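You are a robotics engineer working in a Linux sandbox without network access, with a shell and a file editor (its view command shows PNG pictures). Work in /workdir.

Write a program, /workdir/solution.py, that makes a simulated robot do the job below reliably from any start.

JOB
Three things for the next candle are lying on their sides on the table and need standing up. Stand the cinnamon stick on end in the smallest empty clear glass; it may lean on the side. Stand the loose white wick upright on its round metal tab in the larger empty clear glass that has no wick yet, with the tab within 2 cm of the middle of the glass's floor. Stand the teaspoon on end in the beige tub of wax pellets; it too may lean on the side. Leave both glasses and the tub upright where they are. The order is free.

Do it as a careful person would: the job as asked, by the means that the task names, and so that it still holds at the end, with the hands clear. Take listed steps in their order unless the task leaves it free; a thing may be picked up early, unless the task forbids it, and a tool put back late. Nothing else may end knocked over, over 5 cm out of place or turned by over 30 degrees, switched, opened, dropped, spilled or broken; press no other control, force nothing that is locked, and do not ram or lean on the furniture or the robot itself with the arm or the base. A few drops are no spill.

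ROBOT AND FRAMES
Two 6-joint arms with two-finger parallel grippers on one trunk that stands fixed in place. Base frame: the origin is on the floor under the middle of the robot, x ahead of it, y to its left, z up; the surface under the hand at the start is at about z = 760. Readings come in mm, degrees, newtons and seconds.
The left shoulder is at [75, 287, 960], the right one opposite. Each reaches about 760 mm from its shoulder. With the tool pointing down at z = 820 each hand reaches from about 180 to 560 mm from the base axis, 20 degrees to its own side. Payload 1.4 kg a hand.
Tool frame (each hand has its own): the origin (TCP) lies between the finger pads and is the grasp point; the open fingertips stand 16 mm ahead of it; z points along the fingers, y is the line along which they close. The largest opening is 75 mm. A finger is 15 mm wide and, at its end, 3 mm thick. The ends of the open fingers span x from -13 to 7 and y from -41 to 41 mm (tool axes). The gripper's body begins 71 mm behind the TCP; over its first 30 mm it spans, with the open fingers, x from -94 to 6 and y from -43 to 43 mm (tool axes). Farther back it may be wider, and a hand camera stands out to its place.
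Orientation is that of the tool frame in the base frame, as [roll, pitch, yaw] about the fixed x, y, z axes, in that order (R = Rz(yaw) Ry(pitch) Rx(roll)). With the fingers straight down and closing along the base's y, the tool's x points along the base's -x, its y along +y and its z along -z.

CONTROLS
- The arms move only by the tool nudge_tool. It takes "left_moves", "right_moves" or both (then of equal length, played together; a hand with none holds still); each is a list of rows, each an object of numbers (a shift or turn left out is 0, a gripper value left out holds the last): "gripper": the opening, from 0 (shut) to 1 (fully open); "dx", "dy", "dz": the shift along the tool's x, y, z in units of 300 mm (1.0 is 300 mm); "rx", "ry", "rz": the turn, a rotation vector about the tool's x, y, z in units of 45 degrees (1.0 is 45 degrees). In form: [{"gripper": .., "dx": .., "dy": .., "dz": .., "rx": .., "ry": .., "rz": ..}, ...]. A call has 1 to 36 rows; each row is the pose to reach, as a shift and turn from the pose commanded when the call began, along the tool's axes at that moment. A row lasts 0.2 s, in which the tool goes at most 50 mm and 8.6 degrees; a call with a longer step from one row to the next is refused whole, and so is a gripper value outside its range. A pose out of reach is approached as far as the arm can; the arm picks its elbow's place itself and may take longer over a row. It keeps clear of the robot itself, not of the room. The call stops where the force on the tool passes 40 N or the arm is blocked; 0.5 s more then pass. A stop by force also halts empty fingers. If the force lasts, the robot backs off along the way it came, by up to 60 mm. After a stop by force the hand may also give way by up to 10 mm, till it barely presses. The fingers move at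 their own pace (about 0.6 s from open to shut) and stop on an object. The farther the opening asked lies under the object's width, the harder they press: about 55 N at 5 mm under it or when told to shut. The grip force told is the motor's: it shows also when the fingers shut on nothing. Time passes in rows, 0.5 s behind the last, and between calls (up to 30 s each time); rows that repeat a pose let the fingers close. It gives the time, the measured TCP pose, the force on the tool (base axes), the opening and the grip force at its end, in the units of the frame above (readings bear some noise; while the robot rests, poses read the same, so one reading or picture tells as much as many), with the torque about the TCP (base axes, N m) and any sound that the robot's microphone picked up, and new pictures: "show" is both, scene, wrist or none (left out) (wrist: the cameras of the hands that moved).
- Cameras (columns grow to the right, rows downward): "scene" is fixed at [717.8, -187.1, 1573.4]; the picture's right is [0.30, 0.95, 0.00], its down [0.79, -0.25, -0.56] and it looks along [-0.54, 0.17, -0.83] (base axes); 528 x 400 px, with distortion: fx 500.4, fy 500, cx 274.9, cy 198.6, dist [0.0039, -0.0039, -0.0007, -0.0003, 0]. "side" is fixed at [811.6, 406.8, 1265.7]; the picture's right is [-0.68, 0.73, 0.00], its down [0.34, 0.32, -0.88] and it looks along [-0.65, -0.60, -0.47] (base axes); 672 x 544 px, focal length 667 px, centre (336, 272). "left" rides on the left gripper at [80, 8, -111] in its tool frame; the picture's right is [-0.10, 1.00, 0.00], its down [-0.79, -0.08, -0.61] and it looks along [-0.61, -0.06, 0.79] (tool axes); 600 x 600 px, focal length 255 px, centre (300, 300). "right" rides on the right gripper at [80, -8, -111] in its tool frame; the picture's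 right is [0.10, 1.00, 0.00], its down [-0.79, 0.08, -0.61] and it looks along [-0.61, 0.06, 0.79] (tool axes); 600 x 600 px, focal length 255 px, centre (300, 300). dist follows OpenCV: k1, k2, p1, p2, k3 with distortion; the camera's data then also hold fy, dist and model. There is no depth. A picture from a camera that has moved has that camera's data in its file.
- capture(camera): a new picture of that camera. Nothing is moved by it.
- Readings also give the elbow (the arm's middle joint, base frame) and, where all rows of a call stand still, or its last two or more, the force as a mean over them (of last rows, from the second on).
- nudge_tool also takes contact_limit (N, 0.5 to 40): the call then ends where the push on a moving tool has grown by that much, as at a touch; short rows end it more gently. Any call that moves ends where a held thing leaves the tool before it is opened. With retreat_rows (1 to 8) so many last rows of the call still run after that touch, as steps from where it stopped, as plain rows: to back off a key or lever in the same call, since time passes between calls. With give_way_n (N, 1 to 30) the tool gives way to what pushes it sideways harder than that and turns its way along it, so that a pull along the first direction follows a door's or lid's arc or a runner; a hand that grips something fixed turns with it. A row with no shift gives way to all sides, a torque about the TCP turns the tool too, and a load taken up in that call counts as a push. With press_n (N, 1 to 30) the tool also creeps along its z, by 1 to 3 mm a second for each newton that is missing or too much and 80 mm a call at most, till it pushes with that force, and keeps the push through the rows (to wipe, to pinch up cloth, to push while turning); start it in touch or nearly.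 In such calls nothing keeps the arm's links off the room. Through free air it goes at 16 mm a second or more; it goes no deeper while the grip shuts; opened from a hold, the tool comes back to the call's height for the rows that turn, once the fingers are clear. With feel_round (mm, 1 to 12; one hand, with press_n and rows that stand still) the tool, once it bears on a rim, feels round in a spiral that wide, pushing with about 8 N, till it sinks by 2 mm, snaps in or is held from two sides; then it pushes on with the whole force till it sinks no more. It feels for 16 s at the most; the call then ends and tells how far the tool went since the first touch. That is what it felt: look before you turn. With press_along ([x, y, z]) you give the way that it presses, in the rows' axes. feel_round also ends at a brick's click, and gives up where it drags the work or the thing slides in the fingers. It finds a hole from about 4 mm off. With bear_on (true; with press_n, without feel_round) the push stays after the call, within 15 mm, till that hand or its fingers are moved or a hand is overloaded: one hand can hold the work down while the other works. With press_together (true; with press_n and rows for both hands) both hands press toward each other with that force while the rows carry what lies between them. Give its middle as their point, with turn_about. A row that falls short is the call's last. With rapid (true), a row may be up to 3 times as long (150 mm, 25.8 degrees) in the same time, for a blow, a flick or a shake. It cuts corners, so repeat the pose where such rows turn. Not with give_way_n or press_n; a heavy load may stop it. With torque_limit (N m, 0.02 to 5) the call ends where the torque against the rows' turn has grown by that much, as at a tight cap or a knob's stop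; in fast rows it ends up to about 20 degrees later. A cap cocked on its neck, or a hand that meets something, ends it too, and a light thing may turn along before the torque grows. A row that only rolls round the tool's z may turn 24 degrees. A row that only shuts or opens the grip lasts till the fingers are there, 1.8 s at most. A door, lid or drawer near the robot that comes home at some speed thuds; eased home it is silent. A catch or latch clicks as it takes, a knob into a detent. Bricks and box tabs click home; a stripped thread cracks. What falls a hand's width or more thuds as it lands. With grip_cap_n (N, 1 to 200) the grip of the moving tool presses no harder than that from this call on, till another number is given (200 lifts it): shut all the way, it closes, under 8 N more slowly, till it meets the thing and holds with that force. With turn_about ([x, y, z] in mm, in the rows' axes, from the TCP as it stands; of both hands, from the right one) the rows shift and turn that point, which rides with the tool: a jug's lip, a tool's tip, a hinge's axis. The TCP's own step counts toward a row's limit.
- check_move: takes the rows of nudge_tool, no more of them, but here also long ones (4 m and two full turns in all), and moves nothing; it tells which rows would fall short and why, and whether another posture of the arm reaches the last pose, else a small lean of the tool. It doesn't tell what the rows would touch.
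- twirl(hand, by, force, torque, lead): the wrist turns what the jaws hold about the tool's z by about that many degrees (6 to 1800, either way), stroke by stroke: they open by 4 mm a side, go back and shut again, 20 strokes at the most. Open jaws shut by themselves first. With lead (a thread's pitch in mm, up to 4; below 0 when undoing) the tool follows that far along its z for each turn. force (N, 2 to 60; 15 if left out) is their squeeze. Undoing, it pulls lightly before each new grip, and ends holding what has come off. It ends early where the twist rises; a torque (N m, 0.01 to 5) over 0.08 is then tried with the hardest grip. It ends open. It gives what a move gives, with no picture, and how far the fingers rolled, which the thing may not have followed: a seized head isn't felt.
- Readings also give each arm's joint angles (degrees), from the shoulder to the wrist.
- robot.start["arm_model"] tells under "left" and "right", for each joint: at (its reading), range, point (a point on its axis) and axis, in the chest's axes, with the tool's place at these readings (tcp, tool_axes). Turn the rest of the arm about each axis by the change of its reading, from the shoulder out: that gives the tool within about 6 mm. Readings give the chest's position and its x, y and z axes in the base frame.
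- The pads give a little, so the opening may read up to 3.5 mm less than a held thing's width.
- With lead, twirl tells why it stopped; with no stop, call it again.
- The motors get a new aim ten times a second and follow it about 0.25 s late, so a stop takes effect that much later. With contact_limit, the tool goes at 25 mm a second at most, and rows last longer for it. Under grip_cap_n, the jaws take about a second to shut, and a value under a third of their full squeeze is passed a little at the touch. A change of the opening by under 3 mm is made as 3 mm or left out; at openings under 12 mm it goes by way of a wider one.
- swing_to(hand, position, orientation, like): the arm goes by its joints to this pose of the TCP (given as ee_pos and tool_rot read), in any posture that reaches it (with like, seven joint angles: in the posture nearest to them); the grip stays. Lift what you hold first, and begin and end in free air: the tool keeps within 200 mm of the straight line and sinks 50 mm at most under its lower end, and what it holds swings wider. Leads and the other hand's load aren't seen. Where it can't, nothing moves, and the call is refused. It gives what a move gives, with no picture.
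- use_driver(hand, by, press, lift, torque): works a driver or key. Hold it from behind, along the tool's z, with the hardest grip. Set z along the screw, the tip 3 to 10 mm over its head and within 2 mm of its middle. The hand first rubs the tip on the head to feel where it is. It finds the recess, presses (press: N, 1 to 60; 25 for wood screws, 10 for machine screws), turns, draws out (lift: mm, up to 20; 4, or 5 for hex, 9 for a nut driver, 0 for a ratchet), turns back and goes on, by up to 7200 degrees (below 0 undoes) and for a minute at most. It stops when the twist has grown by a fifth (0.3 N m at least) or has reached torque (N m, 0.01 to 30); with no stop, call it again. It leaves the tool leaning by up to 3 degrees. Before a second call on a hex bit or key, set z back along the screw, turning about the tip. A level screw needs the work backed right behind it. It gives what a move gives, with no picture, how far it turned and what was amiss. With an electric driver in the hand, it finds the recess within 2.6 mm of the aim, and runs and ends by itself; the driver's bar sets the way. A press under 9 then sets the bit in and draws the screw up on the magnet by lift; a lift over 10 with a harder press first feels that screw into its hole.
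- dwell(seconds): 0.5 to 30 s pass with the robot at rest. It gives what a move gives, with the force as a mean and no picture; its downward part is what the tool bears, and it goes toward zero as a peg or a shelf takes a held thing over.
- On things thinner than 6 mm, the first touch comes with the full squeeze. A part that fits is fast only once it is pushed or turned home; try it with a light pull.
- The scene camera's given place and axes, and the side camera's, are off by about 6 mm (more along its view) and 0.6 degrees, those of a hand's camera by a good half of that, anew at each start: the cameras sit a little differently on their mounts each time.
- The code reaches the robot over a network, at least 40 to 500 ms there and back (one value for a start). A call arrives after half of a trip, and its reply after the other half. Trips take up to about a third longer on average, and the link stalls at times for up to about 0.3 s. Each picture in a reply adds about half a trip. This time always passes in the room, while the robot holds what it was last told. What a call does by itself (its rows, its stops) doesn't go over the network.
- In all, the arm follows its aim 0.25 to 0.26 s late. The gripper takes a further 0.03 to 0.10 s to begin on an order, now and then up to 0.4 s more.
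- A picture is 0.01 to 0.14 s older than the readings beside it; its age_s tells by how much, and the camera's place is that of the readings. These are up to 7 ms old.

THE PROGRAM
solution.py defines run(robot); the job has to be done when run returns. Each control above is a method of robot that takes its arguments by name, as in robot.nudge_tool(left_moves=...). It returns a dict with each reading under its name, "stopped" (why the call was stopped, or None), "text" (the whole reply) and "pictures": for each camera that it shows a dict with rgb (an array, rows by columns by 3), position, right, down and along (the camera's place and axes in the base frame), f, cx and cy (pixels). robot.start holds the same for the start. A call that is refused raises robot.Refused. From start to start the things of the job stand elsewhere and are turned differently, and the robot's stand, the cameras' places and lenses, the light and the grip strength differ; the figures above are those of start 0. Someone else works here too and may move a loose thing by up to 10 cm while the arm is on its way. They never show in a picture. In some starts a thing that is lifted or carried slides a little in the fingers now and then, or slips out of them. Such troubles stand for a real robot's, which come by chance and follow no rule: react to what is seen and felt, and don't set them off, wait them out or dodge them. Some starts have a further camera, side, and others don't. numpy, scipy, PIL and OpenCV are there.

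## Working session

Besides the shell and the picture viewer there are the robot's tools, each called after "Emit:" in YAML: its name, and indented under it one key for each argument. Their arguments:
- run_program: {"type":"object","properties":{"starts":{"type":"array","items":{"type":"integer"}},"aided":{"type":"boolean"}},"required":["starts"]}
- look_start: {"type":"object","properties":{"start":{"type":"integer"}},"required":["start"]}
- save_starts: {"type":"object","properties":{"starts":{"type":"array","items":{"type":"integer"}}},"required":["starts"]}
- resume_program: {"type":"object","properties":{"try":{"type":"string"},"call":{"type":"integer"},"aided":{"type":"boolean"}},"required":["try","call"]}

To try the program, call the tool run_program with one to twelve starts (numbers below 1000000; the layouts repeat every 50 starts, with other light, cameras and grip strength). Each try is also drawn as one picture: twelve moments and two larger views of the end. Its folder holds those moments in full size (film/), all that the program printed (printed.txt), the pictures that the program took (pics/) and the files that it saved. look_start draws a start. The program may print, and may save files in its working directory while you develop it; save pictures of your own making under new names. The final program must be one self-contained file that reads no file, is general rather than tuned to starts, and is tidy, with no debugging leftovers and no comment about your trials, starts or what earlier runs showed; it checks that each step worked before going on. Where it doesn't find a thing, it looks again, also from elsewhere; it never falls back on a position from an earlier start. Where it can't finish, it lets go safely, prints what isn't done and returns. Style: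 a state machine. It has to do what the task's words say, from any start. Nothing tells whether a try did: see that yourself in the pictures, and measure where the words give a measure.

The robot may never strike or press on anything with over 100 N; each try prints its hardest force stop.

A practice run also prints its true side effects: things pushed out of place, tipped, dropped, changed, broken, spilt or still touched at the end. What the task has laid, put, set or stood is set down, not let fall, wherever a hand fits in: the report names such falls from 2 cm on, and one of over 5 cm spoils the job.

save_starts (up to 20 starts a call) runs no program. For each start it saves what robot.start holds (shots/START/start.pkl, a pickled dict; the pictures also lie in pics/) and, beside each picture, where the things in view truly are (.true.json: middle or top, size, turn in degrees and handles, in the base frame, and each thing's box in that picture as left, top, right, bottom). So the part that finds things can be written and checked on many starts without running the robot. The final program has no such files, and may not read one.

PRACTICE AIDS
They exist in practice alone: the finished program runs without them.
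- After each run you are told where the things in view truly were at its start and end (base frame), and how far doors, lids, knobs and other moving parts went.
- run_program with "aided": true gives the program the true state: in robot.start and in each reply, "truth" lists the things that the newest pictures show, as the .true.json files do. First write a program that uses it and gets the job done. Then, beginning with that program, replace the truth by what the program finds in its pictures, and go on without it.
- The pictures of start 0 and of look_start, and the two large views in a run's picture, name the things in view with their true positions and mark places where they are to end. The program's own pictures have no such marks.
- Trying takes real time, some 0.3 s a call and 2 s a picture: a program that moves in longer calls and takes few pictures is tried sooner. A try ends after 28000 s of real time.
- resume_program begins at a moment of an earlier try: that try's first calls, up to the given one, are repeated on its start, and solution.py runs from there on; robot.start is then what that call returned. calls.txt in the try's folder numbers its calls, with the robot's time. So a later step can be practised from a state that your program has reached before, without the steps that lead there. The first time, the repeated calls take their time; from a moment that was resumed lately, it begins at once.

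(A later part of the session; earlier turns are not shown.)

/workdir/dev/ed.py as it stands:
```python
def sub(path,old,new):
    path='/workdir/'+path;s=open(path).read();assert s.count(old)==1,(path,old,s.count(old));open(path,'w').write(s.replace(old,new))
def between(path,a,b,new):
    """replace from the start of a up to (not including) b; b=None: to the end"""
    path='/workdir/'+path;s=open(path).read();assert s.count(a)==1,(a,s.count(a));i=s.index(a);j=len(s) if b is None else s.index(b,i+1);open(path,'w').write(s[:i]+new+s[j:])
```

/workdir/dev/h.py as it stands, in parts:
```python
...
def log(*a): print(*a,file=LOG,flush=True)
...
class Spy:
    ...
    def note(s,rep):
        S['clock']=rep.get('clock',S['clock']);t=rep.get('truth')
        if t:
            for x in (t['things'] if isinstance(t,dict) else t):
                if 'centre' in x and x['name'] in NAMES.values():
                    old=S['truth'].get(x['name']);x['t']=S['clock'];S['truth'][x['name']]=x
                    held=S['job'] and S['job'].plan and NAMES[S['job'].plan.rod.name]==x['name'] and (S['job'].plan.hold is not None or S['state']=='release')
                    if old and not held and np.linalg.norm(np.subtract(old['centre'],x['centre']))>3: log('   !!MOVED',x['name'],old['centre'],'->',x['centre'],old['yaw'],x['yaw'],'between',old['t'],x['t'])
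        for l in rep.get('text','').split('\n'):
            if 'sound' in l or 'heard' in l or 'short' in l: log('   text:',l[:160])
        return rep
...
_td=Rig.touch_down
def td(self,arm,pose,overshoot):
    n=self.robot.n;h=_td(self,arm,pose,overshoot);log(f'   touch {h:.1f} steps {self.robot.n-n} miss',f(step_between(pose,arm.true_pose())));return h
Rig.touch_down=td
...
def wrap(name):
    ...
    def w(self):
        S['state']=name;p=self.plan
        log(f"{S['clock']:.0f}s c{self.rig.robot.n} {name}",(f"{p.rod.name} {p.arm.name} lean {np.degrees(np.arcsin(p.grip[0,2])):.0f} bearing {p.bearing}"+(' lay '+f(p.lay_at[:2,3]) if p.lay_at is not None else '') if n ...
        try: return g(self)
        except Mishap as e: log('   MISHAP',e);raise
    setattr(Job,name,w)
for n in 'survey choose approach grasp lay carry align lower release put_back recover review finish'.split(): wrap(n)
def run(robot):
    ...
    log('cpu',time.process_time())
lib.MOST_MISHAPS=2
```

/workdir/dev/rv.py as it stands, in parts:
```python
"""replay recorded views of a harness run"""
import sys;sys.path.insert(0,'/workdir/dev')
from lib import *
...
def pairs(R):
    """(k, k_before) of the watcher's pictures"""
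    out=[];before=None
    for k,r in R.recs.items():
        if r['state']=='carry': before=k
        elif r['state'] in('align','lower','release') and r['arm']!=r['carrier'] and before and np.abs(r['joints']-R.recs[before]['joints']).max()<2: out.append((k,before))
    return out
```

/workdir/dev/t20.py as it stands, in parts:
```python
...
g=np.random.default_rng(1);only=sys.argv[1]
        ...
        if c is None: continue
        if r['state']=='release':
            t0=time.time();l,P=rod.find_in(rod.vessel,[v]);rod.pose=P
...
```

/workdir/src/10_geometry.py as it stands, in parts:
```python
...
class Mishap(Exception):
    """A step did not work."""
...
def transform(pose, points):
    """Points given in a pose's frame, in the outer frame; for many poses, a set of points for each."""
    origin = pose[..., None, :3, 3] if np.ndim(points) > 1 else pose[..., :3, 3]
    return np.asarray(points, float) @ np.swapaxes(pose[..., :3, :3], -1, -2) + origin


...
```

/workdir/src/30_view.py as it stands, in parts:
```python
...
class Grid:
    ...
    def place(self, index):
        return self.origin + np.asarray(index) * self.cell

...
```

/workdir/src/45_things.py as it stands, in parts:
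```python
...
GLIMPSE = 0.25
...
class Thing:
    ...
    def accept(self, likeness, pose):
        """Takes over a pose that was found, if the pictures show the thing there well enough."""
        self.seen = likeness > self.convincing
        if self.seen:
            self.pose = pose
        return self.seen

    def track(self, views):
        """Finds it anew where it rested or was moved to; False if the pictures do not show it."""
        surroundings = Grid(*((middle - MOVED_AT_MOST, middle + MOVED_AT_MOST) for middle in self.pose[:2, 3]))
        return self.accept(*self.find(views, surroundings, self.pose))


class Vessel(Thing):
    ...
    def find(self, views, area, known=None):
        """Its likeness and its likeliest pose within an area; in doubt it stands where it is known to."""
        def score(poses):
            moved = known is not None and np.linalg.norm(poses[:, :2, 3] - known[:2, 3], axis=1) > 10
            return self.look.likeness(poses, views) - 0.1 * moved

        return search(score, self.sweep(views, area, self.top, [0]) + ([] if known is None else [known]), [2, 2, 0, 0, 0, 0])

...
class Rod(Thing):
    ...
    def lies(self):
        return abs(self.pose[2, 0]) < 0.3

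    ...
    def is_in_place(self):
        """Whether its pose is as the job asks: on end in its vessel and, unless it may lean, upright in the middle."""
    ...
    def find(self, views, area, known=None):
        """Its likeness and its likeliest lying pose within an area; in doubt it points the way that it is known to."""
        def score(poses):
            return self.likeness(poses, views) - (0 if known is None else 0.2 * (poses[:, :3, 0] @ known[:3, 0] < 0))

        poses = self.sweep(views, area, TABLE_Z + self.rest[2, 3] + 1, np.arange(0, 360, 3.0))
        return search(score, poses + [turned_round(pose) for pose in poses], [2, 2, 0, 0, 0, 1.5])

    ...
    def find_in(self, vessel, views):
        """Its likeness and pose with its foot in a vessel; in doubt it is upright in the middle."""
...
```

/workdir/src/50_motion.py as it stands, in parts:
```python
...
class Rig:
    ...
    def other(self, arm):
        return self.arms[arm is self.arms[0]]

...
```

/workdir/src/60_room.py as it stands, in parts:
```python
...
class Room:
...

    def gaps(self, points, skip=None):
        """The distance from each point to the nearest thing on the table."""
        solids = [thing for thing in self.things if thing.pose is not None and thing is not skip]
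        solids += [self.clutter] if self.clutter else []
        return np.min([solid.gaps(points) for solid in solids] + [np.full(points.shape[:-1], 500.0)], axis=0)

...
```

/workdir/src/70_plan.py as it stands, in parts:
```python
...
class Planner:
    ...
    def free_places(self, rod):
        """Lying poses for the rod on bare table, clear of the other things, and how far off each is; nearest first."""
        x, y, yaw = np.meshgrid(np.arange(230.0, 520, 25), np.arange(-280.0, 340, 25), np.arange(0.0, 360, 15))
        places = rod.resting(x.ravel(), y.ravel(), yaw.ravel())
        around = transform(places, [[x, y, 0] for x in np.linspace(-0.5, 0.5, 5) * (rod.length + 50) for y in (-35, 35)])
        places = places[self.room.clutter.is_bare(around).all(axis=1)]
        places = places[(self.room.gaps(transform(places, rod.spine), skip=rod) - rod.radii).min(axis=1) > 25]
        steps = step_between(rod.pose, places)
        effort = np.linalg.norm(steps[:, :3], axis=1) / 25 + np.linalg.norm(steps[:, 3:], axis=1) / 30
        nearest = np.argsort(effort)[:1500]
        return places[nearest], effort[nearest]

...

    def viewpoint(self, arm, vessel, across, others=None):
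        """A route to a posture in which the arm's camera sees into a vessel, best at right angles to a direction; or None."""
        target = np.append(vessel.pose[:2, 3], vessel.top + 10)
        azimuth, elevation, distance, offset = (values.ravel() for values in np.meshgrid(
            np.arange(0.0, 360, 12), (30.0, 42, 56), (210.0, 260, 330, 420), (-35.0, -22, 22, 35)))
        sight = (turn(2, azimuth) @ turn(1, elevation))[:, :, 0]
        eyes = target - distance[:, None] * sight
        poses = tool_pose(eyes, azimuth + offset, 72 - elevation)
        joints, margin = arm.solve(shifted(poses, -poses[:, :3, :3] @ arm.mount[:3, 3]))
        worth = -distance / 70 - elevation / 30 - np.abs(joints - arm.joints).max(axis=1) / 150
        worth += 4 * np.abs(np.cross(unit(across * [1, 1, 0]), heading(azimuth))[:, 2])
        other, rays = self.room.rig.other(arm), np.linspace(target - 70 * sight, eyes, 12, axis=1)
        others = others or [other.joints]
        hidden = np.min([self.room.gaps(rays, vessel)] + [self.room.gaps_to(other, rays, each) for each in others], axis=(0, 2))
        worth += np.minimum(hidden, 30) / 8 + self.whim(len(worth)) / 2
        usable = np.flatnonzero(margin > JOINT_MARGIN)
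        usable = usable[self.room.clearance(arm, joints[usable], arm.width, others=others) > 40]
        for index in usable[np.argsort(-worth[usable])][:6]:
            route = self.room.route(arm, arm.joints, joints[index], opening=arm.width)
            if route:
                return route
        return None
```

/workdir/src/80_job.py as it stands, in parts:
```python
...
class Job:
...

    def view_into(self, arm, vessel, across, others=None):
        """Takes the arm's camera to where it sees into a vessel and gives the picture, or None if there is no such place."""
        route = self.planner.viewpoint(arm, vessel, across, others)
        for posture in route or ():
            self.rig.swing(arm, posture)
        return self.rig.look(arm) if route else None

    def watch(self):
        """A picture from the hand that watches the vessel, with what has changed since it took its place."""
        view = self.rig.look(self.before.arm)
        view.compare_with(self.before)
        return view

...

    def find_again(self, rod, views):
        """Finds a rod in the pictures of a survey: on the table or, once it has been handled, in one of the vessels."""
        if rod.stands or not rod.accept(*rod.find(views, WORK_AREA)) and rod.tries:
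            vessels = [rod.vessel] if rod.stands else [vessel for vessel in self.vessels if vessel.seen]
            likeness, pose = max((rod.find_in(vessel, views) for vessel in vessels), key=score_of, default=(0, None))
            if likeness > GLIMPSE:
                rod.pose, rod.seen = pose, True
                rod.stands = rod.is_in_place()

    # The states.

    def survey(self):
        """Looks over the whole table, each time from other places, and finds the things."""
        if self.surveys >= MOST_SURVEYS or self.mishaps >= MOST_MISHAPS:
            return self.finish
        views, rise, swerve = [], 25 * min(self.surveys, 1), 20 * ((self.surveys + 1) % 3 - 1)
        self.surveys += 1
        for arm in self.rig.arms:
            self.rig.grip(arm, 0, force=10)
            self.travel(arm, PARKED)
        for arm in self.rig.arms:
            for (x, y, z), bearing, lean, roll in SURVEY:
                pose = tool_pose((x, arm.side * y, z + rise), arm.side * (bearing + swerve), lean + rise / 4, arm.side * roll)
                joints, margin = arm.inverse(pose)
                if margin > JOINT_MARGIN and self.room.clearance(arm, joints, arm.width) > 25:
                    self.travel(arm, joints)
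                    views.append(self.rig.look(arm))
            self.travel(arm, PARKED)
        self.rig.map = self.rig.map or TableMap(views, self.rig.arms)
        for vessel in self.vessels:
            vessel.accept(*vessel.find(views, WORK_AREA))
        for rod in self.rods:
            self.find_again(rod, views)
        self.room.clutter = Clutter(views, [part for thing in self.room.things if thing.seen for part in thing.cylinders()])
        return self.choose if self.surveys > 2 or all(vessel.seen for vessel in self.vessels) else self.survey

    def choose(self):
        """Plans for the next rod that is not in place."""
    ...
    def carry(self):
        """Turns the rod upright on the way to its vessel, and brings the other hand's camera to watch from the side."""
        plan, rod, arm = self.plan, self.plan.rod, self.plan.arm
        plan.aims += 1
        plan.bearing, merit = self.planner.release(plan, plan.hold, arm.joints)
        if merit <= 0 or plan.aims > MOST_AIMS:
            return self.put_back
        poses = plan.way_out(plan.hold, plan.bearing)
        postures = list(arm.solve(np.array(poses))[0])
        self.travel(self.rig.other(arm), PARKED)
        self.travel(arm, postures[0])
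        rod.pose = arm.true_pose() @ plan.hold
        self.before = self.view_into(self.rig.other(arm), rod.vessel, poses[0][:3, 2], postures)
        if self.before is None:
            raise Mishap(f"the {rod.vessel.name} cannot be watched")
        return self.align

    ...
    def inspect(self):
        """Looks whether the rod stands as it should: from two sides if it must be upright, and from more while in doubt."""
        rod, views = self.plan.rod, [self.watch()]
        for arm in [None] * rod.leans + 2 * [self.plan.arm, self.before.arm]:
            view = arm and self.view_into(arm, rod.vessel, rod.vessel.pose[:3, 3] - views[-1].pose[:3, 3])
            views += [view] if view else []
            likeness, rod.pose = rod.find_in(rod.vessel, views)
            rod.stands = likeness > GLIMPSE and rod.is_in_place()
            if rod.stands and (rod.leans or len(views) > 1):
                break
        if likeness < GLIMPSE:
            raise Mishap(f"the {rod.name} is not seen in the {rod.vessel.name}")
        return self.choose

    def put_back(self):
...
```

```bash
cd /workdir && cat > /tmp/e.py <<'EOF'
import sys;sys.path.insert(0,'/workdir/dev')
from ed import *
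J='src/80_job.py';T='src/45_things.py';P='src/70_plan.py';R='src/60_room.py'
between(J,'    def find_again','    # The states.','')
sub(J,'''            self.find_again(rod, views)
''','''            if not (rod.stands and rod.leans):
                rod.stands = False
                if not rod.accept(*rod.find(views, WORK_AREA)) and rod.tries:
                    rod.look_for_in([vessel for vessel in self.vessels if vessel.seen], views)
''')
between(J,'        rod, views = self.plan.rod, [self.watch()]\n        for arm in [None]','        return self.choose\n\n    def put_back','''        rod, views = self.plan.rod, [self.watch()]
        rod.look_for_in([rod.vessel], views)
        for arm in 2 * [self.plan.arm, self.before.arm]:
            if rod.stands and (rod.leans or len(views) > 1):
                break
            view = self.view_into(arm, rod, rod.vessel.pose[:3, 3] - views[-1].pose[:3, 3])
            if view:
                views.append(view)
                rod.look_for_in([rod.vessel], views)
        if not rod.seen:
            raise Mishap(f"the {rod.name} is not seen in the {rod.vessel.name}")
''')
sub(J,'''    def view_into(self, arm, vessel, across, others=None):
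        """Takes the arm's camera to where it sees into a vessel and gives the picture, or None if there is no such place."""
        route = self.planner.viewpoint(arm, vessel, across, others)''','''    def view_into(self, arm, rod, across, others=None):
        """Takes the arm's camera to where it sees into a rod's vessel; gives the picture, or None if there is no such place."""
        route = self.planner.viewpoint(arm, rod, across, others)''')
sub(J,"self.view_into(self.rig.other(arm), rod.vessel, poses","self.view_into(self.rig.other(arm), rod, poses")
sub(T,'''    def track(self, views):
        if self.lies():''','''    def look_for_in(self, vessels, views):
        """Finds it in one of these vessels and notes whether it stands as it should."""
        likeness, pose = max((self.find_in(vessel, views) for vessel in vessels), key=score_of, default=(0, None))
        self.seen = likeness > GLIMPSE
        if self.seen:
            self.pose = pose
        self.stands = self.seen and self.is_in_place()

    def track(self, views):
        if self.lies():''')
sub(P,'''    def viewpoint(self, arm, vessel, across, others=None):
        """A route to a posture in which the arm's camera sees into a vessel, best at right angles to a direction; or None."""
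        target = np.append(vessel.pose[:2, 3], vessel.top + 10)''','''    def viewpoint(self, arm, rod, across, others=None):
        """A route to where the arm's camera sees into a rod's vessel, best at right angles to a direction; or None."""
        target = np.append(rod.vessel.pose[:2, 3], rod.vessel.top + 10)''')
sub(P,"self.room.gaps(rays, vessel)]","self.room.gaps(rays, rod, rod.vessel)]")
sub(P,"self.room.gaps(transform(places, rod.spine), skip=rod)","self.room.gaps(transform(places, rod.spine), rod)")
sub(R,'''    def gaps(self, points, skip=None):
        """The distance from each point to the nearest thing on the table."""
        solids = [thing for thing in self.things if thing.pose is not None and thing is not skip]''','''    def gaps(self, points, *skip):
        """The distance from each point to the nearest thing on the table, other than those to skip."""
        solids = [thing for thing in self.things if thing.pose is not None and thing not in skip]''')
H='dev/h.py'
sub(H,"def td(self,arm,pose,overshoot):\n    n=self.robot.n;h=_td(self,arm,pose,overshoot)","def td(self,arm,pose,overshoot,early):\n    n=self.robot.n;h=_td(self,arm,pose,overshoot,early)")
sub(H,"release put_back recover review finish","release inspect put_back let_go recover finish")
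sub(H,'''log(f"{S['clock']:.0f}s c{self.rig.robot.n} {name}",''','''log(f"{S['clock']:.0f}s c{self.rig.robot.n} r{(time.time()-T0)/60:.0f}m {name}",''')
sub(H,"        try: return g(self)\n","        if self.rig.robot.n>MOST_CALLS: raise RuntimeError('watchdog')\n        try: return g(self)\n")
sub(H,"lib.MOST_MISHAPS=2","lib.MOST_MISHAPS=3;MOST_CALLS=520;T0=time.time()")
sub(H,"S['state']=='release')","S['state'] in('release','inspect'))")
sub('dev/rv.py',"('align','lower','release')","('align','lower','release','inspect')")
sub('dev/t20.py',"if r['state']=='release':","if r['state'] in('release','inspect'):")
EOF
python3 /tmp/e.py && python3 -c "
import sys;sys.path.insert(0,'dev');import lib" && time python3 dev/t20.py all 011_start15 011_start10
```

```text
15 22 teasp align 0.66 al -1.2 ac  2.6 rot -1.9 | 0.63 al  5.2 ac -0.3 rot  1.6 | 0.49 al -7.5 ac  3.2 rot -2.2
15 24 teasp lower 0.67 al -1.4 ac  0.7 rot -0.0 | 0.71 al  5.0 ac -0.0 rot  0.4 | 0.50 al -7.8 ac  2.8 rot -1.5
15 25 teasp IN 0.86 (empty 0.77) [ 7. -1. -2.] tilt 5 true 80 True 0.4s
15 32 cinna align 0.78 al  1.6 ac  1.0 rot -0.5 | 0.78 al  7.6 ac -1.3 rot -1.4 | 0.87 al -4.6 ac -0.1 rot  1.4
15 34 cinna lower 0.80 al  0.6 ac  1.2 rot  1.4 | 0.74 al  7.5 ac  0.7 rot  2.8 | 0.63 al -6.1 ac  0.5 rot  3.3
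15 35 cinna IN 0.91 (empty 0.30) [-4. -4. -0.] tilt 3 true 90 True 0.5s
15 42 wick align 0.67 al -0.4 ac  0.1 rot -1.6 | 0.61 al -0.4 ac  0.1 rot -1.7 | 0.62 al -0.4 ac  0.1 rot -1.7
15 44 wick lower 0.79 al -0.0 ac  1.1 rot -0.7 | 0.73 al -0.0 ac  1.0 rot -0.7 | 0.73 al -0.1 ac  1.1 rot -0.9
15 45 wick IN 0.73 (empty 0.56) [-5. -3.  1.] tilt 3 true 0 True 0.7s
10 22 teasp align 0.67 al -0.1 ac -0.4 rot -0.5 | 0.67 al  6.4 ac -1.3 rot -1.2 | 0.51 al -6.7 ac  0.0 rot -0.6
10 24 teasp lower 0.64 al  0.1 ac -0.1 rot  1.6 | 0.60 al  6.6 ac  0.3 rot -2.2 | 0.52 al -6.3 ac  2.3 rot -4.0
10 27 teasp align 0.75 al  0.2 ac -0.2 rot -0.3 | 0.66 al  6.7 ac -1.2 rot -0.5 | 0.45 al -6.3 ac  1.7 rot -3.5
10 30 teasp align 0.61 al  0.6 ac  0.1 rot -0.2 | 0.66 al  7.0 ac -0.7 rot -1.1 | 0.53 al -5.9 ac  2.1 rot -4.5
10 32 teasp lower 0.62 al  0.1 ac  0.1 rot  0.3 | 0.54 al  6.4 ac  0.1 rot -2.7 | 0.58 al -6.3 ac  0.2 rot -1.0
10 33 teasp IN 0.90 (empty 0.88) [-7. -8.  4.] tilt 1 true 88 True 0.4s
10 40 cinna align 0.83 al -0.8 ac  3.4 rot -1.7 | 0.84 al  5.6 ac  0.0 rot  0.7 | 0.83 al -6.9 ac -1.0 rot  2.6
10 42 cinna lower 0.58 al -0.7 ac  0.7 rot -2.7 | 0.69 al  6.4 ac  2.3 rot  5.2 | 0.56 al -7.2 ac  1.2 rot  0.8
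10 65 cinna align 0.47 al -2.0 ac  0.0 rot -8.0 | 0.81 al  4.0 ac -0.5 rot -6.7 | 0.74 al -7.9 ac -1.9 rot -5.9
10 67 cinna lower 0.62 al -1.7 ac -1.6 rot -4.7 | 0.50 al  5.9 ac  4.4 rot  1.2 | 0.62 al -8.1 ac -0.3 rot -7.0
10 68 cinna IN 0.88 (empty 0.27) [1. 3. 1.] tilt 2 true 90 True 0.5s
10 79 wick align 0.79 al  1.5 ac  0.3 rot -1.5 | 0.73 al  1.6 ac  0.3 rot -1.5 | 0.72 al  1.5 ac  0.4 rot -1.5
10 81 wick lower 0.76 al  1.1 ac  0.0 rot -0.4 | 0.69 al  1.2 ac -1.1 rot -2.4 | 0.69 al  1.2 ac -1.2 rot -2.4
10 82 wick IN 0.87 (empty 0.24) [-0. -1.  0.] tilt 1 true 1 True 0.6s
real	0m10.772s
user	0m11.221s
sys	0m0.297s
```

```bash
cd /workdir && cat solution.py
```

```text
import sys
sys.path.insert(0,"/workdir/dev")
from h import run
```

Emit:
run_program:
  starts: [22,23,24,25,26,27,28,29,30,31,32,33]
  aided: true

```text
start 22: the program ran to its end; ended at 601 s after 327 calls; force stops 0; side effects: none; picture: runs/012_start22/film.png
truly, at the start (base frame, mm): cinnamon stick middle [326.0, 54.0, 765.0], turned -175.0 degrees; votive glass top [552.0, -38.0, 767.0], turned -64.0 degrees; tabbed wick middle [360.0, -40.0, 765.0], turned -90.0 degrees; middle of the spare jar's floor top [444.0, -119.0, 767.0], turned 52.0 degrees; teaspoon middle [319.0, 174.0, 767.0], turned -24.0 degrees; wax pellet tub middle [480.0, 160.0, 804.0], turned -90.0 degrees; spare jar middle [444.0, -119.0, 801.0], turned 52.0 degrees; rosewood chopstick middle [602.0, 166.0, 843.0], turned 77.0 degrees; rose petal middle [529.0, 254.0, 763.0], turned 8.0 degrees; votive glass middle [552.0, -38.0, 791.0], turned -64.0 degrees; rose petal middle [544.0, 268.0, 763.0], turned 6.0 degrees; rose petal middle [562.0, 249.0, 763.0], turned 11.0 degrees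; amber candle jar middle [609.0, 143.0, 817.0], turned -90.0 degrees; rose petal middle [571.0, 255.0, 763.0], turned -80.0 degrees; right table drawer middle [442.0, 100.0, 648.0], slid to 0.0 (shut 0.0, open 320.0); rose petal middle [587.0, 248.0, 763.0], turned -57.0 degrees
truly, at the end (base frame, mm): cinnamon stick middle [557.0, -43.0, 809.0], turned -90.0 degrees; votive glass top [552.0, -38.0, 767.0], turned -64.0 degrees; tabbed wick middle [445.0, -117.0, 827.0], turned -81.0 degrees; middle of the spare jar's floor top [444.0, -119.0, 767.0], turned 52.0 degrees; teaspoon middle [486.0, 160.0, 840.0], turned 147.0 degrees; wax tub top [480.0, 160.0, 764.0], turned -90.0 degrees; wax pellet tub middle [480.0, 160.0, 804.0], turned -90.0 degrees; spare jar middle [444.0, -119.0, 801.0], turned 52.0 degrees; rose petal middle [529.0, 254.0, 763.0], turned 8.0 degrees; rose petal middle [544.0, 268.0, 763.0], turned 6.0 degrees; rosewood chopstick middle [602.0, 166.0, 843.0], turned 77.0 degrees; rose petal middle [562.0, 249.0, 763.0], turned 11.0 degrees; rose petal middle [571.0, 255.0, 763.0], turned -80.0 degrees; rose petal middle [587.0, 248.0, 763.0], turned -57.0 degrees; rose petal middle [624.0, 341.0, 763.0], turned -102.0 degrees; amber candle jar middle [609.0, 143.0, 817.0], turned -90.0 degrees
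truly, parts that move: right table drawer slides from 0 (shut) to 320 (open) mm: 0 at the start, 0 to 0 on the way, 0 at the end
Done: standing the cinnamon stick in the small glass.
Done: standing the wick in the larger glass.
Done: standing the teaspoon in the tub.

start 23: the program did not end by itself; ended at 83 s after 38 calls; force stops 0; side effects: none; picture: runs/012_start23/film.png
truly, at the start (base frame, mm): cinnamon stick middle [312.0, 4.0, 765.0], turned -70.0 degrees; votive glass top [572.0, -47.0, 767.0], turned 79.0 degrees; tabbed wick middle [360.0, -40.0, 765.0], turned -90.0 degrees; middle of the spare jar's floor top [464.0, -259.0, 767.0], turned -65.0 degrees; teaspoon middle [288.0, 287.0, 767.0], turned 50.0 degrees; wax pellet tub middle [480.0, 160.0, 804.0], turned -90.0 degrees; rosewood chopstick middle [602.0, 166.0, 843.0], turned 78.0 degrees; spare jar middle [464.0, -259.0, 801.0], turned -65.0 degrees; rose petal middle [529.0, 254.0, 763.0], turned 8.0 degrees; amber candle jar middle [609.0, 143.0, 817.0], turned -90.0 degrees; rose petal middle [587.0, 248.0, 763.0], turned -57.0 degrees; votive glass middle [572.0, -47.0, 791.0], turned 79.0 degrees; rose bud middle [651.0, 225.0, 765.0], turned -79.0 degrees; rose bud middle [660.0, 212.0, 765.0], turned -78.0 degrees; rose bud middle [656.0, 236.0, 766.0], turned 105.0 degrees; rose bud middle [676.0, 215.0, 767.0], turned -115.0 degrees
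truly, at the end (base frame, mm): cinnamon stick middle [312.0, 4.0, 765.0], turned -70.0 degrees; votive glass top [572.0, -47.0, 767.0], turned 79.0 degrees; tabbed wick middle [360.0, -40.0, 765.0], turned -90.0 degrees; middle of the spare jar's floor top [464.0, -259.0, 767.0], turned -65.0 degrees; teaspoon middle [288.0, 287.0, 767.0], turned 50.0 degrees; wax tub top [480.0, 160.0, 764.0], turned -90.0 degrees; spare jar middle [464.0, -259.0, 801.0], turned -65.0 degrees; wax pellet tub middle [480.0, 160.0, 804.0], turned -90.0 degrees; rose petal middle [529.0, 254.0, 763.0], turned 8.0 degrees; rose petal middle [544.0, 268.0, 763.0], turned 6.0 degrees; rosewood chopstick middle [602.0, 166.0, 843.0], turned 78.0 degrees; rose petal middle [562.0, 249.0, 763.0], turned 11.0 degrees; rose petal middle [571.0, 255.0, 763.0], turned -80.0 degrees; rose petal middle [587.0, 248.0, 763.0], turned -57.0 degrees; rose petal middle [624.0, 341.0, 763.0], turned -102.0 degrees; amber candle jar middle [609.0, 143.0, 817.0], turned -90.0 degrees

start 24: the program ran to its end; ended at 470 s after 275 calls; force stops 0; side effects: none; picture: runs/012_start24/film.png
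truly, at the start (base frame, mm): cinnamon stick middle [390.0, 124.0, 765.0], turned -50.0 degrees; votive glass top [587.0, 20.0, 767.0], turned 129.0 degrees; tabbed wick middle [410.0, 10.0, 765.0], turned -90.0 degrees; middle of the spare jar's floor top [562.0, -207.0, 767.0], turned -22.0 degrees; teaspoon middle [370.0, 250.0, 767.0], turned 96.0 degrees; wax pellet tub middle [530.0, 210.0, 804.0], turned -90.0 degrees; votive glass middle [587.0, 20.0, 791.0], turned 129.0 degrees; rosewood chopstick middle [652.0, 216.0, 843.0], turned 77.0 degrees; spare jar middle [562.0, -207.0, 801.0], turned -22.0 degrees; rose petal middle [579.0, 304.0, 763.0], turned 8.0 degrees; right table drawer middle [492.0, 150.0, 648.0], slid to 0.0 (shut 0.0, open 320.0); rose petal middle [594.0, 317.0, 763.0], turned 6.0 degrees; rose petal middle [615.0, 291.0, 763.0], turned -119.0 degrees; rose petal middle [612.0, 299.0, 763.0], turned 11.0 degrees; amber candle jar middle [659.0, 193.0, 817.0], turned -90.0 degrees; rose petal middle [621.0, 304.0, 763.0], turned -80.0 degrees
truly, at the end (base frame, mm): cinnamon stick middle [594.0, 23.0, 805.0], turned -150.0 degrees; votive glass top [587.0, 19.0, 767.0], turned 128.0 degrees; tabbed wick middle [561.0, -207.0, 827.0], turned -50.0 degrees; middle of the spare jar's floor top [562.0, -207.0, 767.0], turned -22.0 degrees; teaspoon middle [534.0, 215.0, 841.0], turned 111.0 degrees; wax tub top [530.0, 210.0, 764.0], turned -90.0 degrees; wax pellet tub middle [530.0, 210.0, 804.0], turned -90.0 degrees; spare jar middle [562.0, -207.0, 801.0], turned -22.0 degrees; rose petal middle [579.0, 304.0, 763.0], turned 8.0 degrees; rosewood chopstick middle [652.0, 216.0, 843.0], turned 77.0 degrees; rose petal middle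 [594.0, 317.0, 763.0], turned 6.0 degrees; rose petal middle [612.0, 299.0, 763.0], turned 11.0 degrees; rose petal middle [615.0, 291.0, 763.0], turned -119.0 degrees; rose petal middle [621.0, 304.0, 763.0], turned -80.0 degrees; rose petal middle [637.0, 298.0, 763.0], turned -57.0 degrees; amber candle jar middle [659.0, 193.0, 817.0], turned -90.0 degrees
truly, parts that move: right table drawer slides from 0 (shut) to 320 (open) mm: 0 at the start, 0 to 0 on the way, 0 at the end
Done: standing the cinnamon stick in the small glass.
Done: standing the wick in the larger glass.
Done: standing the teaspoon in the tub.

start 25: the program ran to its end; ended at 555 s after 265 calls; force stops 0; side effects: none; picture: runs/012_start25/film.png
truly, at the start (base frame, mm): cinnamon stick middle [347.0, 73.0, 765.0], turned -62.0 degrees; votive glass top [539.0, 45.0, 767.0], turned 70.0 degrees; tabbed wick middle [410.0, 10.0, 765.0], turned -90.0 degrees; middle of the spare jar's floor top [555.0, -89.0, 767.0], turned 42.0 degrees; teaspoon middle [341.0, 286.0, 767.0], turned -81.0 degrees; wax pellet tub middle [530.0, 210.0, 804.0], turned -90.0 degrees; spare jar middle [555.0, -89.0, 801.0], turned 42.0 degrees; votive glass middle [539.0, 45.0, 791.0], turned 70.0 degrees; rosewood chopstick middle [652.0, 216.0, 843.0], turned 77.0 degrees; rose petal middle [579.0, 304.0, 763.0], turned 8.0 degrees; right table drawer middle [492.0, 150.0, 648.0], slid to 0.0 (shut 0.0, open 320.0); rose petal middle [594.0, 317.0, 763.0], turned 6.0 degrees; rose petal middle [612.0, 299.0, 763.0], turned 11.0 degrees; amber candle jar middle [659.0, 193.0, 817.0], turned -90.0 degrees; rose petal middle [621.0, 304.0, 763.0], turned -80.0 degrees
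truly, at the end (base frame, mm): cinnamon stick middle [534.0, 48.0, 805.0], turned 149.0 degrees; votive glass top [540.0, 45.0, 767.0], turned 69.0 degrees; tabbed wick middle [561.0, -90.0, 827.0], turned -62.0 degrees; middle of the spare jar's floor top [555.0, -89.0, 767.0], turned 42.0 degrees; teaspoon middle [537.0, 209.0, 840.0], turned 134.0 degrees; wax tub top [530.0, 210.0, 764.0], turned -90.0 degrees; wax pellet tub middle [530.0, 210.0, 804.0], turned -90.0 degrees; rose petal middle [579.0, 304.0, 763.0], turned 8.0 degrees; rosewood chopstick middle [652.0, 216.0, 843.0], turned 77.0 degrees; rose petal middle [594.0, 317.0, 763.0], turned 6.0 degrees; spare jar middle [555.0, -89.0, 801.0], turned 42.0 degrees; rose petal middle [612.0, 299.0, 763.0], turned 11.0 degrees; rose petal middle [621.0, 304.0, 763.0], turned -80.0 degrees; rose petal middle [637.0, 298.0, 763.0], turned -57.0 degrees; votive glass middle [540.0, 45.0, 791.0], turned 69.0 degrees; amber candle jar middle [659.0, 193.0, 817.0], turned -90.0 degrees
truly, parts that move: right table drawer slides from 0 (shut) to 320 (open) mm: 0 at the start, 0 to 0 on the way, 0 at the end
Done: standing the cinnamon stick in the small glass.
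Done: standing the wick in the larger glass.
Done: standing the teaspoon in the tub.

start 26: the program ran to its end; ended at 684 s after 338 calls; force stops 0; side effects: none; picture: runs/012_start26/film.png
truly, at the start (base frame, mm): cinnamon stick middle [364.0, 20.0, 765.0], turned -94.0 degrees; votive glass top [548.0, 6.0, 767.0], turned 103.0 degrees; tabbed wick middle [410.0, -40.0, 765.0], turned -90.0 degrees; middle of the spare jar's floor top [630.0, -192.0, 767.0], turned 126.0 degrees; teaspoon middle [329.0, 168.0, 767.0], turned -71.0 degrees; wax pellet tub middle [520.0, 171.0, 804.0], turned 176.0 degrees; votive glass middle [548.0, 6.0, 791.0], turned 103.0 degrees; rose petal middle [579.0, 254.0, 763.0], turned 8.0 degrees; rosewood chopstick middle [652.0, 166.0, 843.0], turned 77.0 degrees; rose petal middle [594.0, 267.0, 763.0], turned 6.0 degrees; rose petal middle [612.0, 249.0, 763.0], turned 11.0 degrees; rose petal middle [615.0, 241.0, 763.0], turned -119.0 degrees; rose petal middle [607.0, 264.0, 762.0], turned -170.0 degrees; rose petal middle [621.0, 254.0, 763.0], turned -80.0 degrees; amber candle jar middle [659.0, 143.0, 817.0], turned -90.0 degrees; rose petal middle [637.0, 248.0, 763.0], turned -57.0 degrees
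truly, at the end (base frame, mm): cinnamon stick middle [540.0, 11.0, 807.0], turned -31.0 degrees; votive glass top [549.0, 6.0, 767.0], turned 106.0 degrees; tabbed wick middle [632.0, -193.0, 827.0], turned -178.0 degrees; middle of the spare jar's floor top [630.0, -192.0, 767.0], turned 126.0 degrees; teaspoon middle [527.0, 171.0, 840.0], turned 134.0 degrees; wax tub top [520.0, 171.0, 764.0], turned 176.0 degrees; wax pellet tub middle [520.0, 171.0, 804.0], turned 176.0 degrees; rose petal middle [579.0, 254.0, 763.0], turned 8.0 degrees; rose petal middle [594.0, 267.0, 763.0], turned 6.0 degrees; rose petal middle [607.0, 264.0, 762.0], turned -170.0 degrees; spare jar middle [630.0, -192.0, 801.0], turned 126.0 degrees; rose petal middle [612.0, 249.0, 763.0], turned 11.0 degrees; rosewood chopstick middle [652.0, 166.0, 843.0], turned 77.0 degrees; rose petal middle [615.0, 241.0, 763.0], turned -119.0 degrees; rose petal middle [621.0, 254.0, 763.0], turned -80.0 degrees; rose petal middle [637.0, 248.0, 763.0], turned -57.0 degrees
Trouble: the wick did not come along
Done: standing the cinnamon stick in the small glass.
Done: standing the wick in the larger glass.
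Done: standing the teaspoon in the tub.

start 27: the program ran to its end; ended at 379 s after 206 calls; force stops 0; side effects: none; picture: runs/012_start27/film.png
truly, at the start (base frame, mm): cinnamon stick middle [380.0, 90.0, 765.0], turned -90.0 degrees; votive glass top [557.0, 61.0, 767.0], turned 143.0 degrees; tabbed wick middle [410.0, 10.0, 765.0], turned -90.0 degrees; middle of the spare jar's floor top [586.0, -56.0, 767.0], turned 68.0 degrees; teaspoon middle [357.0, 260.0, 767.0], turned -91.0 degrees; wax pellet tub middle [530.0, 210.0, 804.0], turned -90.0 degrees; votive glass middle [557.0, 61.0, 791.0], turned 143.0 degrees; spare jar middle [586.0, -56.0, 801.0], turned 68.0 degrees; rosewood chopstick middle [652.0, 216.0, 843.0], turned 77.0 degrees; rose petal middle [579.0, 304.0, 763.0], turned 8.0 degrees; right table drawer middle [492.0, 150.0, 648.0], slid to 0.0 (shut 0.0, open 320.0); rose petal middle [594.0, 317.0, 763.0], turned 6.0 degrees; rose petal middle [615.0, 291.0, 763.0], turned -119.0 degrees; rose petal middle [612.0, 299.0, 763.0], turned 11.0 degrees; amber candle jar middle [659.0, 193.0, 817.0], turned -90.0 degrees; rose petal middle [621.0, 304.0, 763.0], turned -80.0 degrees
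truly, at the end (base frame, mm): cinnamon stick middle [561.0, 59.0, 809.0], turned -36.0 degrees; votive glass top [558.0, 62.0, 767.0], turned 149.0 degrees; tabbed wick middle [588.0, -57.0, 827.0], turned -40.0 degrees; middle of the spare jar's floor top [586.0, -56.0, 767.0], turned 68.0 degrees; teaspoon middle [537.0, 210.0, 841.0], turned 134.0 degrees; wax tub top [530.0, 210.0, 764.0], turned -90.0 degrees; wax pellet tub middle [530.0, 210.0, 804.0], turned -90.0 degrees; rose petal middle [579.0, 304.0, 763.0], turned 8.0 degrees; rosewood chopstick middle [652.0, 216.0, 843.0], turned 77.0 degrees; rose petal middle [594.0, 317.0, 763.0], turned 6.0 degrees; rose petal middle [607.0, 314.0, 762.0], turned -170.0 degrees; rose petal middle [612.0, 299.0, 763.0], turned 11.0 degrees; rose petal middle [615.0, 291.0, 763.0], turned -119.0 degrees; rose petal middle [621.0, 304.0, 763.0], turned -80.0 degrees; votive glass middle [558.0, 62.0, 791.0], turned 149.0 degrees; amber candle jar middle [659.0, 193.0, 817.0], turned -90.0 degrees
truly, parts that move: right table drawer slides from 0 (shut) to 320 (open) mm: 0 at the start, 0 to 0 on the way, 0 at the end
Done: standing the cinnamon stick in the small glass.
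Done: standing the wick in the larger glass.
Done: standing the teaspoon in the tub.

start 28: the program did not end by itself; ended at 76 s after 38 calls; force stops 0; side effects: none; picture: runs/012_start28/film.png
truly, at the start (base frame, mm): cinnamon stick middle [280.0, -10.0, 765.0], turned -90.0 degrees; votive glass top [434.0, -99.0, 767.0], turned -110.0 degrees; tabbed wick middle [310.0, -90.0, 765.0], turned -90.0 degrees; middle of the spare jar's floor top [517.0, -196.0, 767.0], turned -74.0 degrees; teaspoon middle [251.0, 90.0, 767.0], turned 176.0 degrees; wax pellet tub middle [423.0, 97.0, 804.0], turned 1.0 degrees; votive glass middle [434.0, -99.0, 791.0], turned -110.0 degrees; rosewood chopstick middle [552.0, 116.0, 843.0], turned 77.0 degrees; rose petal middle [479.0, 204.0, 763.0], turned 8.0 degrees; amber candle jar middle [559.0, 93.0, 817.0], turned -90.0 degrees; spare jar middle [517.0, -196.0, 801.0], turned -74.0 degrees; rose petal middle [537.0, 198.0, 763.0], turned -57.0 degrees; rose bud middle [601.0, 175.0, 765.0], turned -79.0 degrees; rose bud middle [610.0, 162.0, 765.0], turned -78.0 degrees; rose bud middle [606.0, 185.0, 766.0], turned 105.0 degrees; rose bud middle [626.0, 165.0, 767.0], turned -115.0 degrees
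truly, at the end (base frame, mm): cinnamon stick middle [280.0, -10.0, 765.0], turned -90.0 degrees; votive glass top [434.0, -99.0, 767.0], turned -110.0 degrees; tabbed wick middle [310.0, -90.0, 765.0], turned -90.0 degrees; middle of the spare jar's floor top [517.0, -196.0, 767.0], turned -74.0 degrees; teaspoon middle [251.0, 90.0, 767.0], turned 176.0 degrees; wax tub top [423.0, 97.0, 764.0], turned 1.0 degrees; spare jar middle [517.0, -196.0, 801.0], turned -74.0 degrees; rose petal middle [479.0, 204.0, 763.0], turned 8.0 degrees; rose petal middle [494.0, 218.0, 763.0], turned 6.0 degrees; wax pellet tub middle [423.0, 97.0, 804.0], turned 1.0 degrees; rose petal middle [512.0, 199.0, 763.0], turned 11.0 degrees; rose petal middle [521.0, 205.0, 763.0], turned -80.0 degrees; rose petal middle [515.0, 191.0, 763.0], turned -119.0 degrees; votive glass middle [434.0, -99.0, 791.0], turned -110.0 degrees; rosewood chopstick middle [552.0, 116.0, 843.0], turned 77.0 degrees; rose petal middle [537.0, 198.0, 763.0], turned -57.0 degrees

start 29: the program ran to its end; ended at 829 s after 441 calls; force stops 0; side effects: none; picture: runs/012_start29/film.png
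truly, at the start (base frame, mm): cinnamon stick middle [314.0, 5.0, 765.0], turned 85.0 degrees; votive glass top [476.0, -11.0, 767.0], turned -176.0 degrees; tabbed wick middle [360.0, -40.0, 765.0], turned -90.0 degrees; middle of the spare jar's floor top [612.0, -96.0, 767.0], turned 163.0 degrees; teaspoon middle [304.0, 123.0, 767.0], turned 133.0 degrees; wax pellet tub middle [480.0, 160.0, 804.0], turned -90.0 degrees; votive glass middle [476.0, -11.0, 791.0], turned -176.0 degrees; rose petal middle [529.0, 254.0, 763.0], turned 8.0 degrees; rosewood chopstick middle [602.0, 166.0, 843.0], turned 77.0 degrees; rose petal middle [544.0, 268.0, 763.0], turned 6.0 degrees; spare jar middle [612.0, -96.0, 801.0], turned 163.0 degrees; rose petal middle [562.0, 249.0, 763.0], turned 11.0 degrees; rose petal middle [571.0, 255.0, 763.0], turned -80.0 degrees; amber candle jar middle [609.0, 143.0, 817.0], turned -90.0 degrees; rose petal middle [587.0, 248.0, 763.0], turned -57.0 degrees; right table drawer middle [442.0, 100.0, 648.0], slid to 0.0 (shut 0.0, open 320.0)
truly, at the end (base frame, mm): cinnamon stick middle [472.0, -5.0, 806.0], turned 125.0 degrees; votive glass top [477.0, -12.0, 767.0], turned -176.0 degrees; tabbed wick middle [618.0, -96.0, 827.0], turned 27.0 degrees; middle of the spare jar's floor top [612.0, -96.0, 767.0], turned 163.0 degrees; teaspoon middle [485.0, 157.0, 845.0], turned 177.0 degrees; wax tub top [480.0, 160.0, 764.0], turned -90.0 degrees; wax pellet tub middle [480.0, 160.0, 804.0], turned -90.0 degrees; rose petal middle [529.0, 254.0, 763.0], turned 8.0 degrees; rose petal middle [544.0, 268.0, 763.0], turned 6.0 degrees; rosewood chopstick middle [602.0, 166.0, 843.0], turned 77.0 degrees; rose petal middle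 [562.0, 249.0, 763.0], turned 11.0 degrees; rose petal middle [571.0, 255.0, 763.0], turned -80.0 degrees; rose petal middle [587.0, 248.0, 763.0], turned -57.0 degrees; amber candle jar middle [609.0, 143.0, 817.0], turned -90.0 degrees; rose petal middle [621.0, 207.0, 762.0], turned 7.0 degrees; votive glass middle [477.0, -12.0, 791.0], turned -176.0 degrees
truly, parts that move: right table drawer slides from 0 (shut) to 320 (open) mm: 0 at the start, 0 to 0 on the way, 0 at the end
Trouble: the right arm stopped in row 12 (right hand): the held thing left the tool; the commanded pose is now the measured one
Trouble: the left arm stopped in row 4 (left hand): the held thing left the tool; the commanded pose is now the measured one
Trouble: the wick did not come along
Done: standing the cinnamon stick in the small glass.
NOT DONE: standing the wick in the larger glass.
Done: standing the teaspoon in the tub.

start 30: the program ran to its end; ended at 424 s after 248 calls; force stops 0; side effects: none; picture: runs/012_start30/film.png
truly, at the start (base frame, mm): cinnamon stick middle [277.0, 91.0, 765.0], turned 60.0 degrees; votive glass top [439.0, -1.0, 767.0], turned -21.0 degrees; tabbed wick middle [310.0, -40.0, 765.0], turned -90.0 degrees; middle of the spare jar's floor top [411.0, -121.0, 767.0], turned -180.0 degrees; teaspoon middle [313.0, 294.0, 767.0], turned 61.0 degrees; wax pellet tub middle [430.0, 160.0, 804.0], turned -90.0 degrees; spare jar middle [411.0, -121.0, 801.0], turned -180.0 degrees; votive glass middle [439.0, -1.0, 791.0], turned -21.0 degrees; rosewood chopstick middle [552.0, 166.0, 843.0], turned 78.0 degrees; rose petal middle [479.0, 254.0, 763.0], turned 8.0 degrees; amber candle jar middle [559.0, 143.0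, 817.0], turned -90.0 degrees; rose petal middle [537.0, 248.0, 763.0], turned -57.0 degrees; rose bud middle [601.0, 225.0, 765.0], turned -79.0 degrees; rose bud middle [606.0, 236.0, 766.0], turned 105.0 degrees; rose bud middle [621.0, 229.0, 767.0], turned 12.0 degrees; rose bud middle [626.0, 215.0, 767.0], turned -115.0 degrees
truly, at the end (base frame, mm): cinnamon stick middle [442.0, -3.0, 809.0], turned 130.0 degrees; votive glass top [439.0, -1.0, 767.0], turned -21.0 degrees; tabbed wick middle [414.0, -121.0, 827.0], turned 61.0 degrees; middle of the spare jar's floor top [411.0, -121.0, 767.0], turned -180.0 degrees; teaspoon middle [436.0, 161.0, 841.0], turned 98.0 degrees; wax pellet tub middle [430.0, 160.0, 804.0], turned -90.0 degrees; spare jar middle [411.0, -121.0, 801.0], turned -180.0 degrees; rose petal middle [479.0, 254.0, 763.0], turned 8.0 degrees; rosewood chopstick middle [552.0, 166.0, 843.0], turned 78.0 degrees; rose petal middle [494.0, 268.0, 763.0], turned 6.0 degrees; amber candle jar middle [559.0, 143.0, 817.0], turned -90.0 degrees; votive glass middle [439.0, -1.0, 791.0], turned -21.0 degrees; bamboo stirrer middle [712.0, 365.0, 838.0], turned 78.0 degrees; dark chopstick middle [741.0, 188.0, 851.0], turned 45.0 degrees; oil bottle middle [713.0, 371.0, 790.0], turned -102.0 degrees
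Done: standing the cinnamon stick in the small glass.
Done: standing the wick in the larger glass.
Done: standing the teaspoon in the tub.

start 31: the program ran to its end; ended at 556 s after 284 calls; force stops 0; side effects: none; picture: runs/012_start31/film.png
truly, at the start (base frame, mm): cinnamon stick middle [384.0, 128.0, 765.0], turned -51.0 degrees; votive glass top [522.0, 32.0, 767.0], turned -54.0 degrees; tabbed wick middle [410.0, 10.0, 765.0], turned -90.0 degrees; middle of the spare jar's floor top [498.0, -145.0, 767.0], turned -64.0 degrees; teaspoon middle [386.0, 296.0, 767.0], turned 155.0 degrees; wax pellet tub middle [530.0, 210.0, 804.0], turned -90.0 degrees; spare jar middle [498.0, -145.0, 801.0], turned -64.0 degrees; votive glass middle [522.0, 32.0, 791.0], turned -54.0 degrees; rosewood chopstick middle [652.0, 216.0, 843.0], turned 77.0 degrees; rose petal middle [612.0, 299.0, 763.0], turned 11.0 degrees; rose petal middle [621.0, 304.0, 763.0], turned -80.0 degrees; rose petal middle [637.0, 298.0, 763.0], turned -57.0 degrees; amber candle jar middle [659.0, 193.0, 817.0], turned -90.0 degrees
truly, at the end (base frame, mm): cinnamon stick middle [528.0, 21.0, 808.0], turned -82.0 degrees; votive glass top [523.0, 32.0, 767.0], turned -55.0 degrees; tabbed wick middle [508.0, -163.0, 822.0], turned -12.0 degrees; middle of the spare jar's floor top [498.0, -145.0, 767.0], turned -64.0 degrees; teaspoon middle [301.0, 271.0, 767.0], turned 90.0 degrees; wax tub top [530.0, 210.0, 764.0], turned -90.0 degrees; wax pellet tub middle [530.0, 210.0, 804.0], turned -90.0 degrees; spare jar middle [498.0, -145.0, 801.0], turned -64.0 degrees; rose petal middle [579.0, 304.0, 763.0], turned 8.0 degrees; rosewood chopstick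 middle [652.0, 216.0, 843.0], turned 77.0 degrees; rose petal middle [594.0, 317.0, 763.0], turned 6.0 degrees; rose petal middle [607.0, 314.0, 762.0], turned -170.0 degrees; rose petal middle [612.0, 299.0, 763.0], turned 11.0 degrees; rose petal middle [615.0, 291.0, 763.0], turned -119.0 degrees; rose petal middle [621.0, 304.0, 763.0], turned -80.0 degrees; rose petal middle [637.0, 298.0, 763.0], turned -57.0 degrees
Trouble: the wick did not get down in the larger glass
Trouble: the left arm stopped in row 6 (left hand): the held thing left the tool; the commanded pose is now the measured one
Trouble: the wick did not come along
Done: standing the cinnamon stick in the small glass.
NOT DONE: standing the wick in the larger glass.
NOT DONE: standing the teaspoon in the tub.

start 32: the program ran to its end; ended at 492 s after 235 calls; force stops 0; side effects: none; picture: runs/012_start32/film.png
truly, at the start (base frame, mm): cinnamon stick middle [448.0, -128.0, 765.0], turned -33.0 degrees; votive glass top [639.0, -72.0, 767.0], turned -132.0 degrees; tabbed wick middle [510.0, -90.0, 765.0], turned -90.0 degrees; middle of the spare jar's floor top [524.0, -243.0, 767.0], turned -54.0 degrees; teaspoon middle [502.0, 208.0, 767.0], turned 91.0 degrees; wax tub top [630.0, 110.0, 764.0], turned -90.0 degrees; wax pellet tub middle [630.0, 110.0, 804.0], turned -90.0 degrees; spare jar middle [524.0, -243.0, 801.0], turned -54.0 degrees; votive glass middle [639.0, -72.0, 791.0], turned -132.0 degrees; rose petal middle [679.0, 204.0, 763.0], turned 8.0 degrees
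truly, at the end (base frame, mm): cinnamon stick middle [455.0, -157.0, 765.0], turned -60.0 degrees; votive glass top [639.0, -72.0, 767.0], turned -132.0 degrees; tabbed wick middle [510.0, -90.0, 765.0], turned -90.0 degrees; middle of the spare jar's floor top [524.0, -243.0, 767.0], turned -54.0 degrees; teaspoon middle [502.0, 208.0, 767.0], turned 91.0 degrees; wax tub top [630.0, 110.0, 764.0], turned -90.0 degrees; spare jar middle [524.0, -243.0, 801.0], turned -54.0 degrees; wax pellet tub middle [630.0, 110.0, 804.0], turned -90.0 degrees; rose petal middle [679.0, 204.0, 763.0], turned 8.0 degrees; rose petal middle [694.0, 217.0, 763.0], turned 6.0 degrees; votive glass middle [639.0, -72.0, 791.0], turned -132.0 degrees; rose petal middle [712.0, 199.0, 763.0], turned 11.0 degrees; rose petal middle [715.0, 213.0, 762.0], turned -54.0 degrees
truly, parts that move: right table drawer slides from 0 (shut) to 320 (open) mm: 0 at the start, 0 to 0 on the way, 0 at the end
Trouble: the small glass is not where it was
Trouble: the small glass is not where it was
Trouble: the small glass is not where it was
NOT DONE: standing the cinnamon stick in the small glass.
NOT DONE: standing the wick in the larger glass.
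NOT DONE: standing the teaspoon in the tub.

start 33: the program ran to its end; ended at 695 s after 350 calls; force stops 0; side effects: none; picture: runs/012_start33/film.png
truly, at the start (base frame, mm): cinnamon stick middle [295.0, 22.0, 765.0], turned -89.0 degrees; votive glass top [516.0, 25.0, 767.0], turned -4.0 degrees; tabbed wick middle [360.0, 10.0, 765.0], turned -90.0 degrees; middle of the spare jar's floor top [550.0, -74.0, 767.0], turned 58.0 degrees; teaspoon middle [309.0, 267.0, 767.0], turned 140.0 degrees; wax pellet tub middle [478.0, 233.0, 804.0], turned 1.0 degrees; rosewood chopstick middle [602.0, 216.0, 843.0], turned 78.0 degrees; rose petal middle [529.0, 304.0, 763.0], turned 8.0 degrees; rose petal middle [544.0, 318.0, 763.0], turned 6.0 degrees; rose petal middle [562.0, 299.0, 763.0], turned 11.0 degrees; votive glass middle [516.0, 25.0, 791.0], turned -4.0 degrees; rose petal middle [571.0, 305.0, 763.0], turned -80.0 degrees; spare jar middle [550.0, -74.0, 801.0], turned 58.0 degrees; amber candle jar middle [609.0, 193.0, 817.0], turned -90.0 degrees; rose petal middle [587.0, 298.0, 763.0], turned -57.0 degrees; right table drawer middle [442.0, 150.0, 648.0], slid to 0.0 (shut 0.0, open 320.0)
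truly, at the end (base frame, mm): cinnamon stick middle [515.0, 26.0, 809.0], turned 50.0 degrees; votive glass top [516.0, 25.0, 767.0], turned -4.0 degrees; tabbed wick middle [552.0, -76.0, 827.0], turned -51.0 degrees; middle of the spare jar's floor top [550.0, -74.0, 767.0], turned 59.0 degrees; teaspoon middle [486.0, 219.0, 844.0], turned 113.0 degrees; wax tub top [478.0, 233.0, 764.0], turned 1.0 degrees; wax pellet tub middle [478.0, 233.0, 804.0], turned 1.0 degrees; rosewood chopstick middle [602.0, 216.0, 843.0], turned 78.0 degrees; rose petal middle [529.0, 304.0, 763.0], turned 8.0 degrees; rose petal middle [544.0, 318.0, 763.0], turned 6.0 degrees; rose petal middle [557.0, 314.0, 762.0], turned -170.0 degrees; rose petal middle [562.0, 299.0, 763.0], turned 11.0 degrees; rose petal middle [565.0, 314.0, 762.0], turned -54.0 degrees; rose petal middle [571.0, 305.0, 763.0], turned -80.0 degrees; rose petal middle [587.0, 298.0, 763.0], turned -57.0 degrees; amber candle jar middle [609.0, 193.0, 817.0], turned -90.0 degrees
truly, parts that move: right table drawer slides from 0 (shut) to 320 (open) mm: 0 at the start, 0 to 0 on the way, 0 at the end
Trouble: the left arm stopped in row 3 (left hand): the held thing left the tool; the commanded pose is now the measured one
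Trouble: the wick did not come along
Done: standing the cinnamon stick in the small glass.
Done: standing the wick in the larger glass.
Done: standing the teaspoon in the tub.
```

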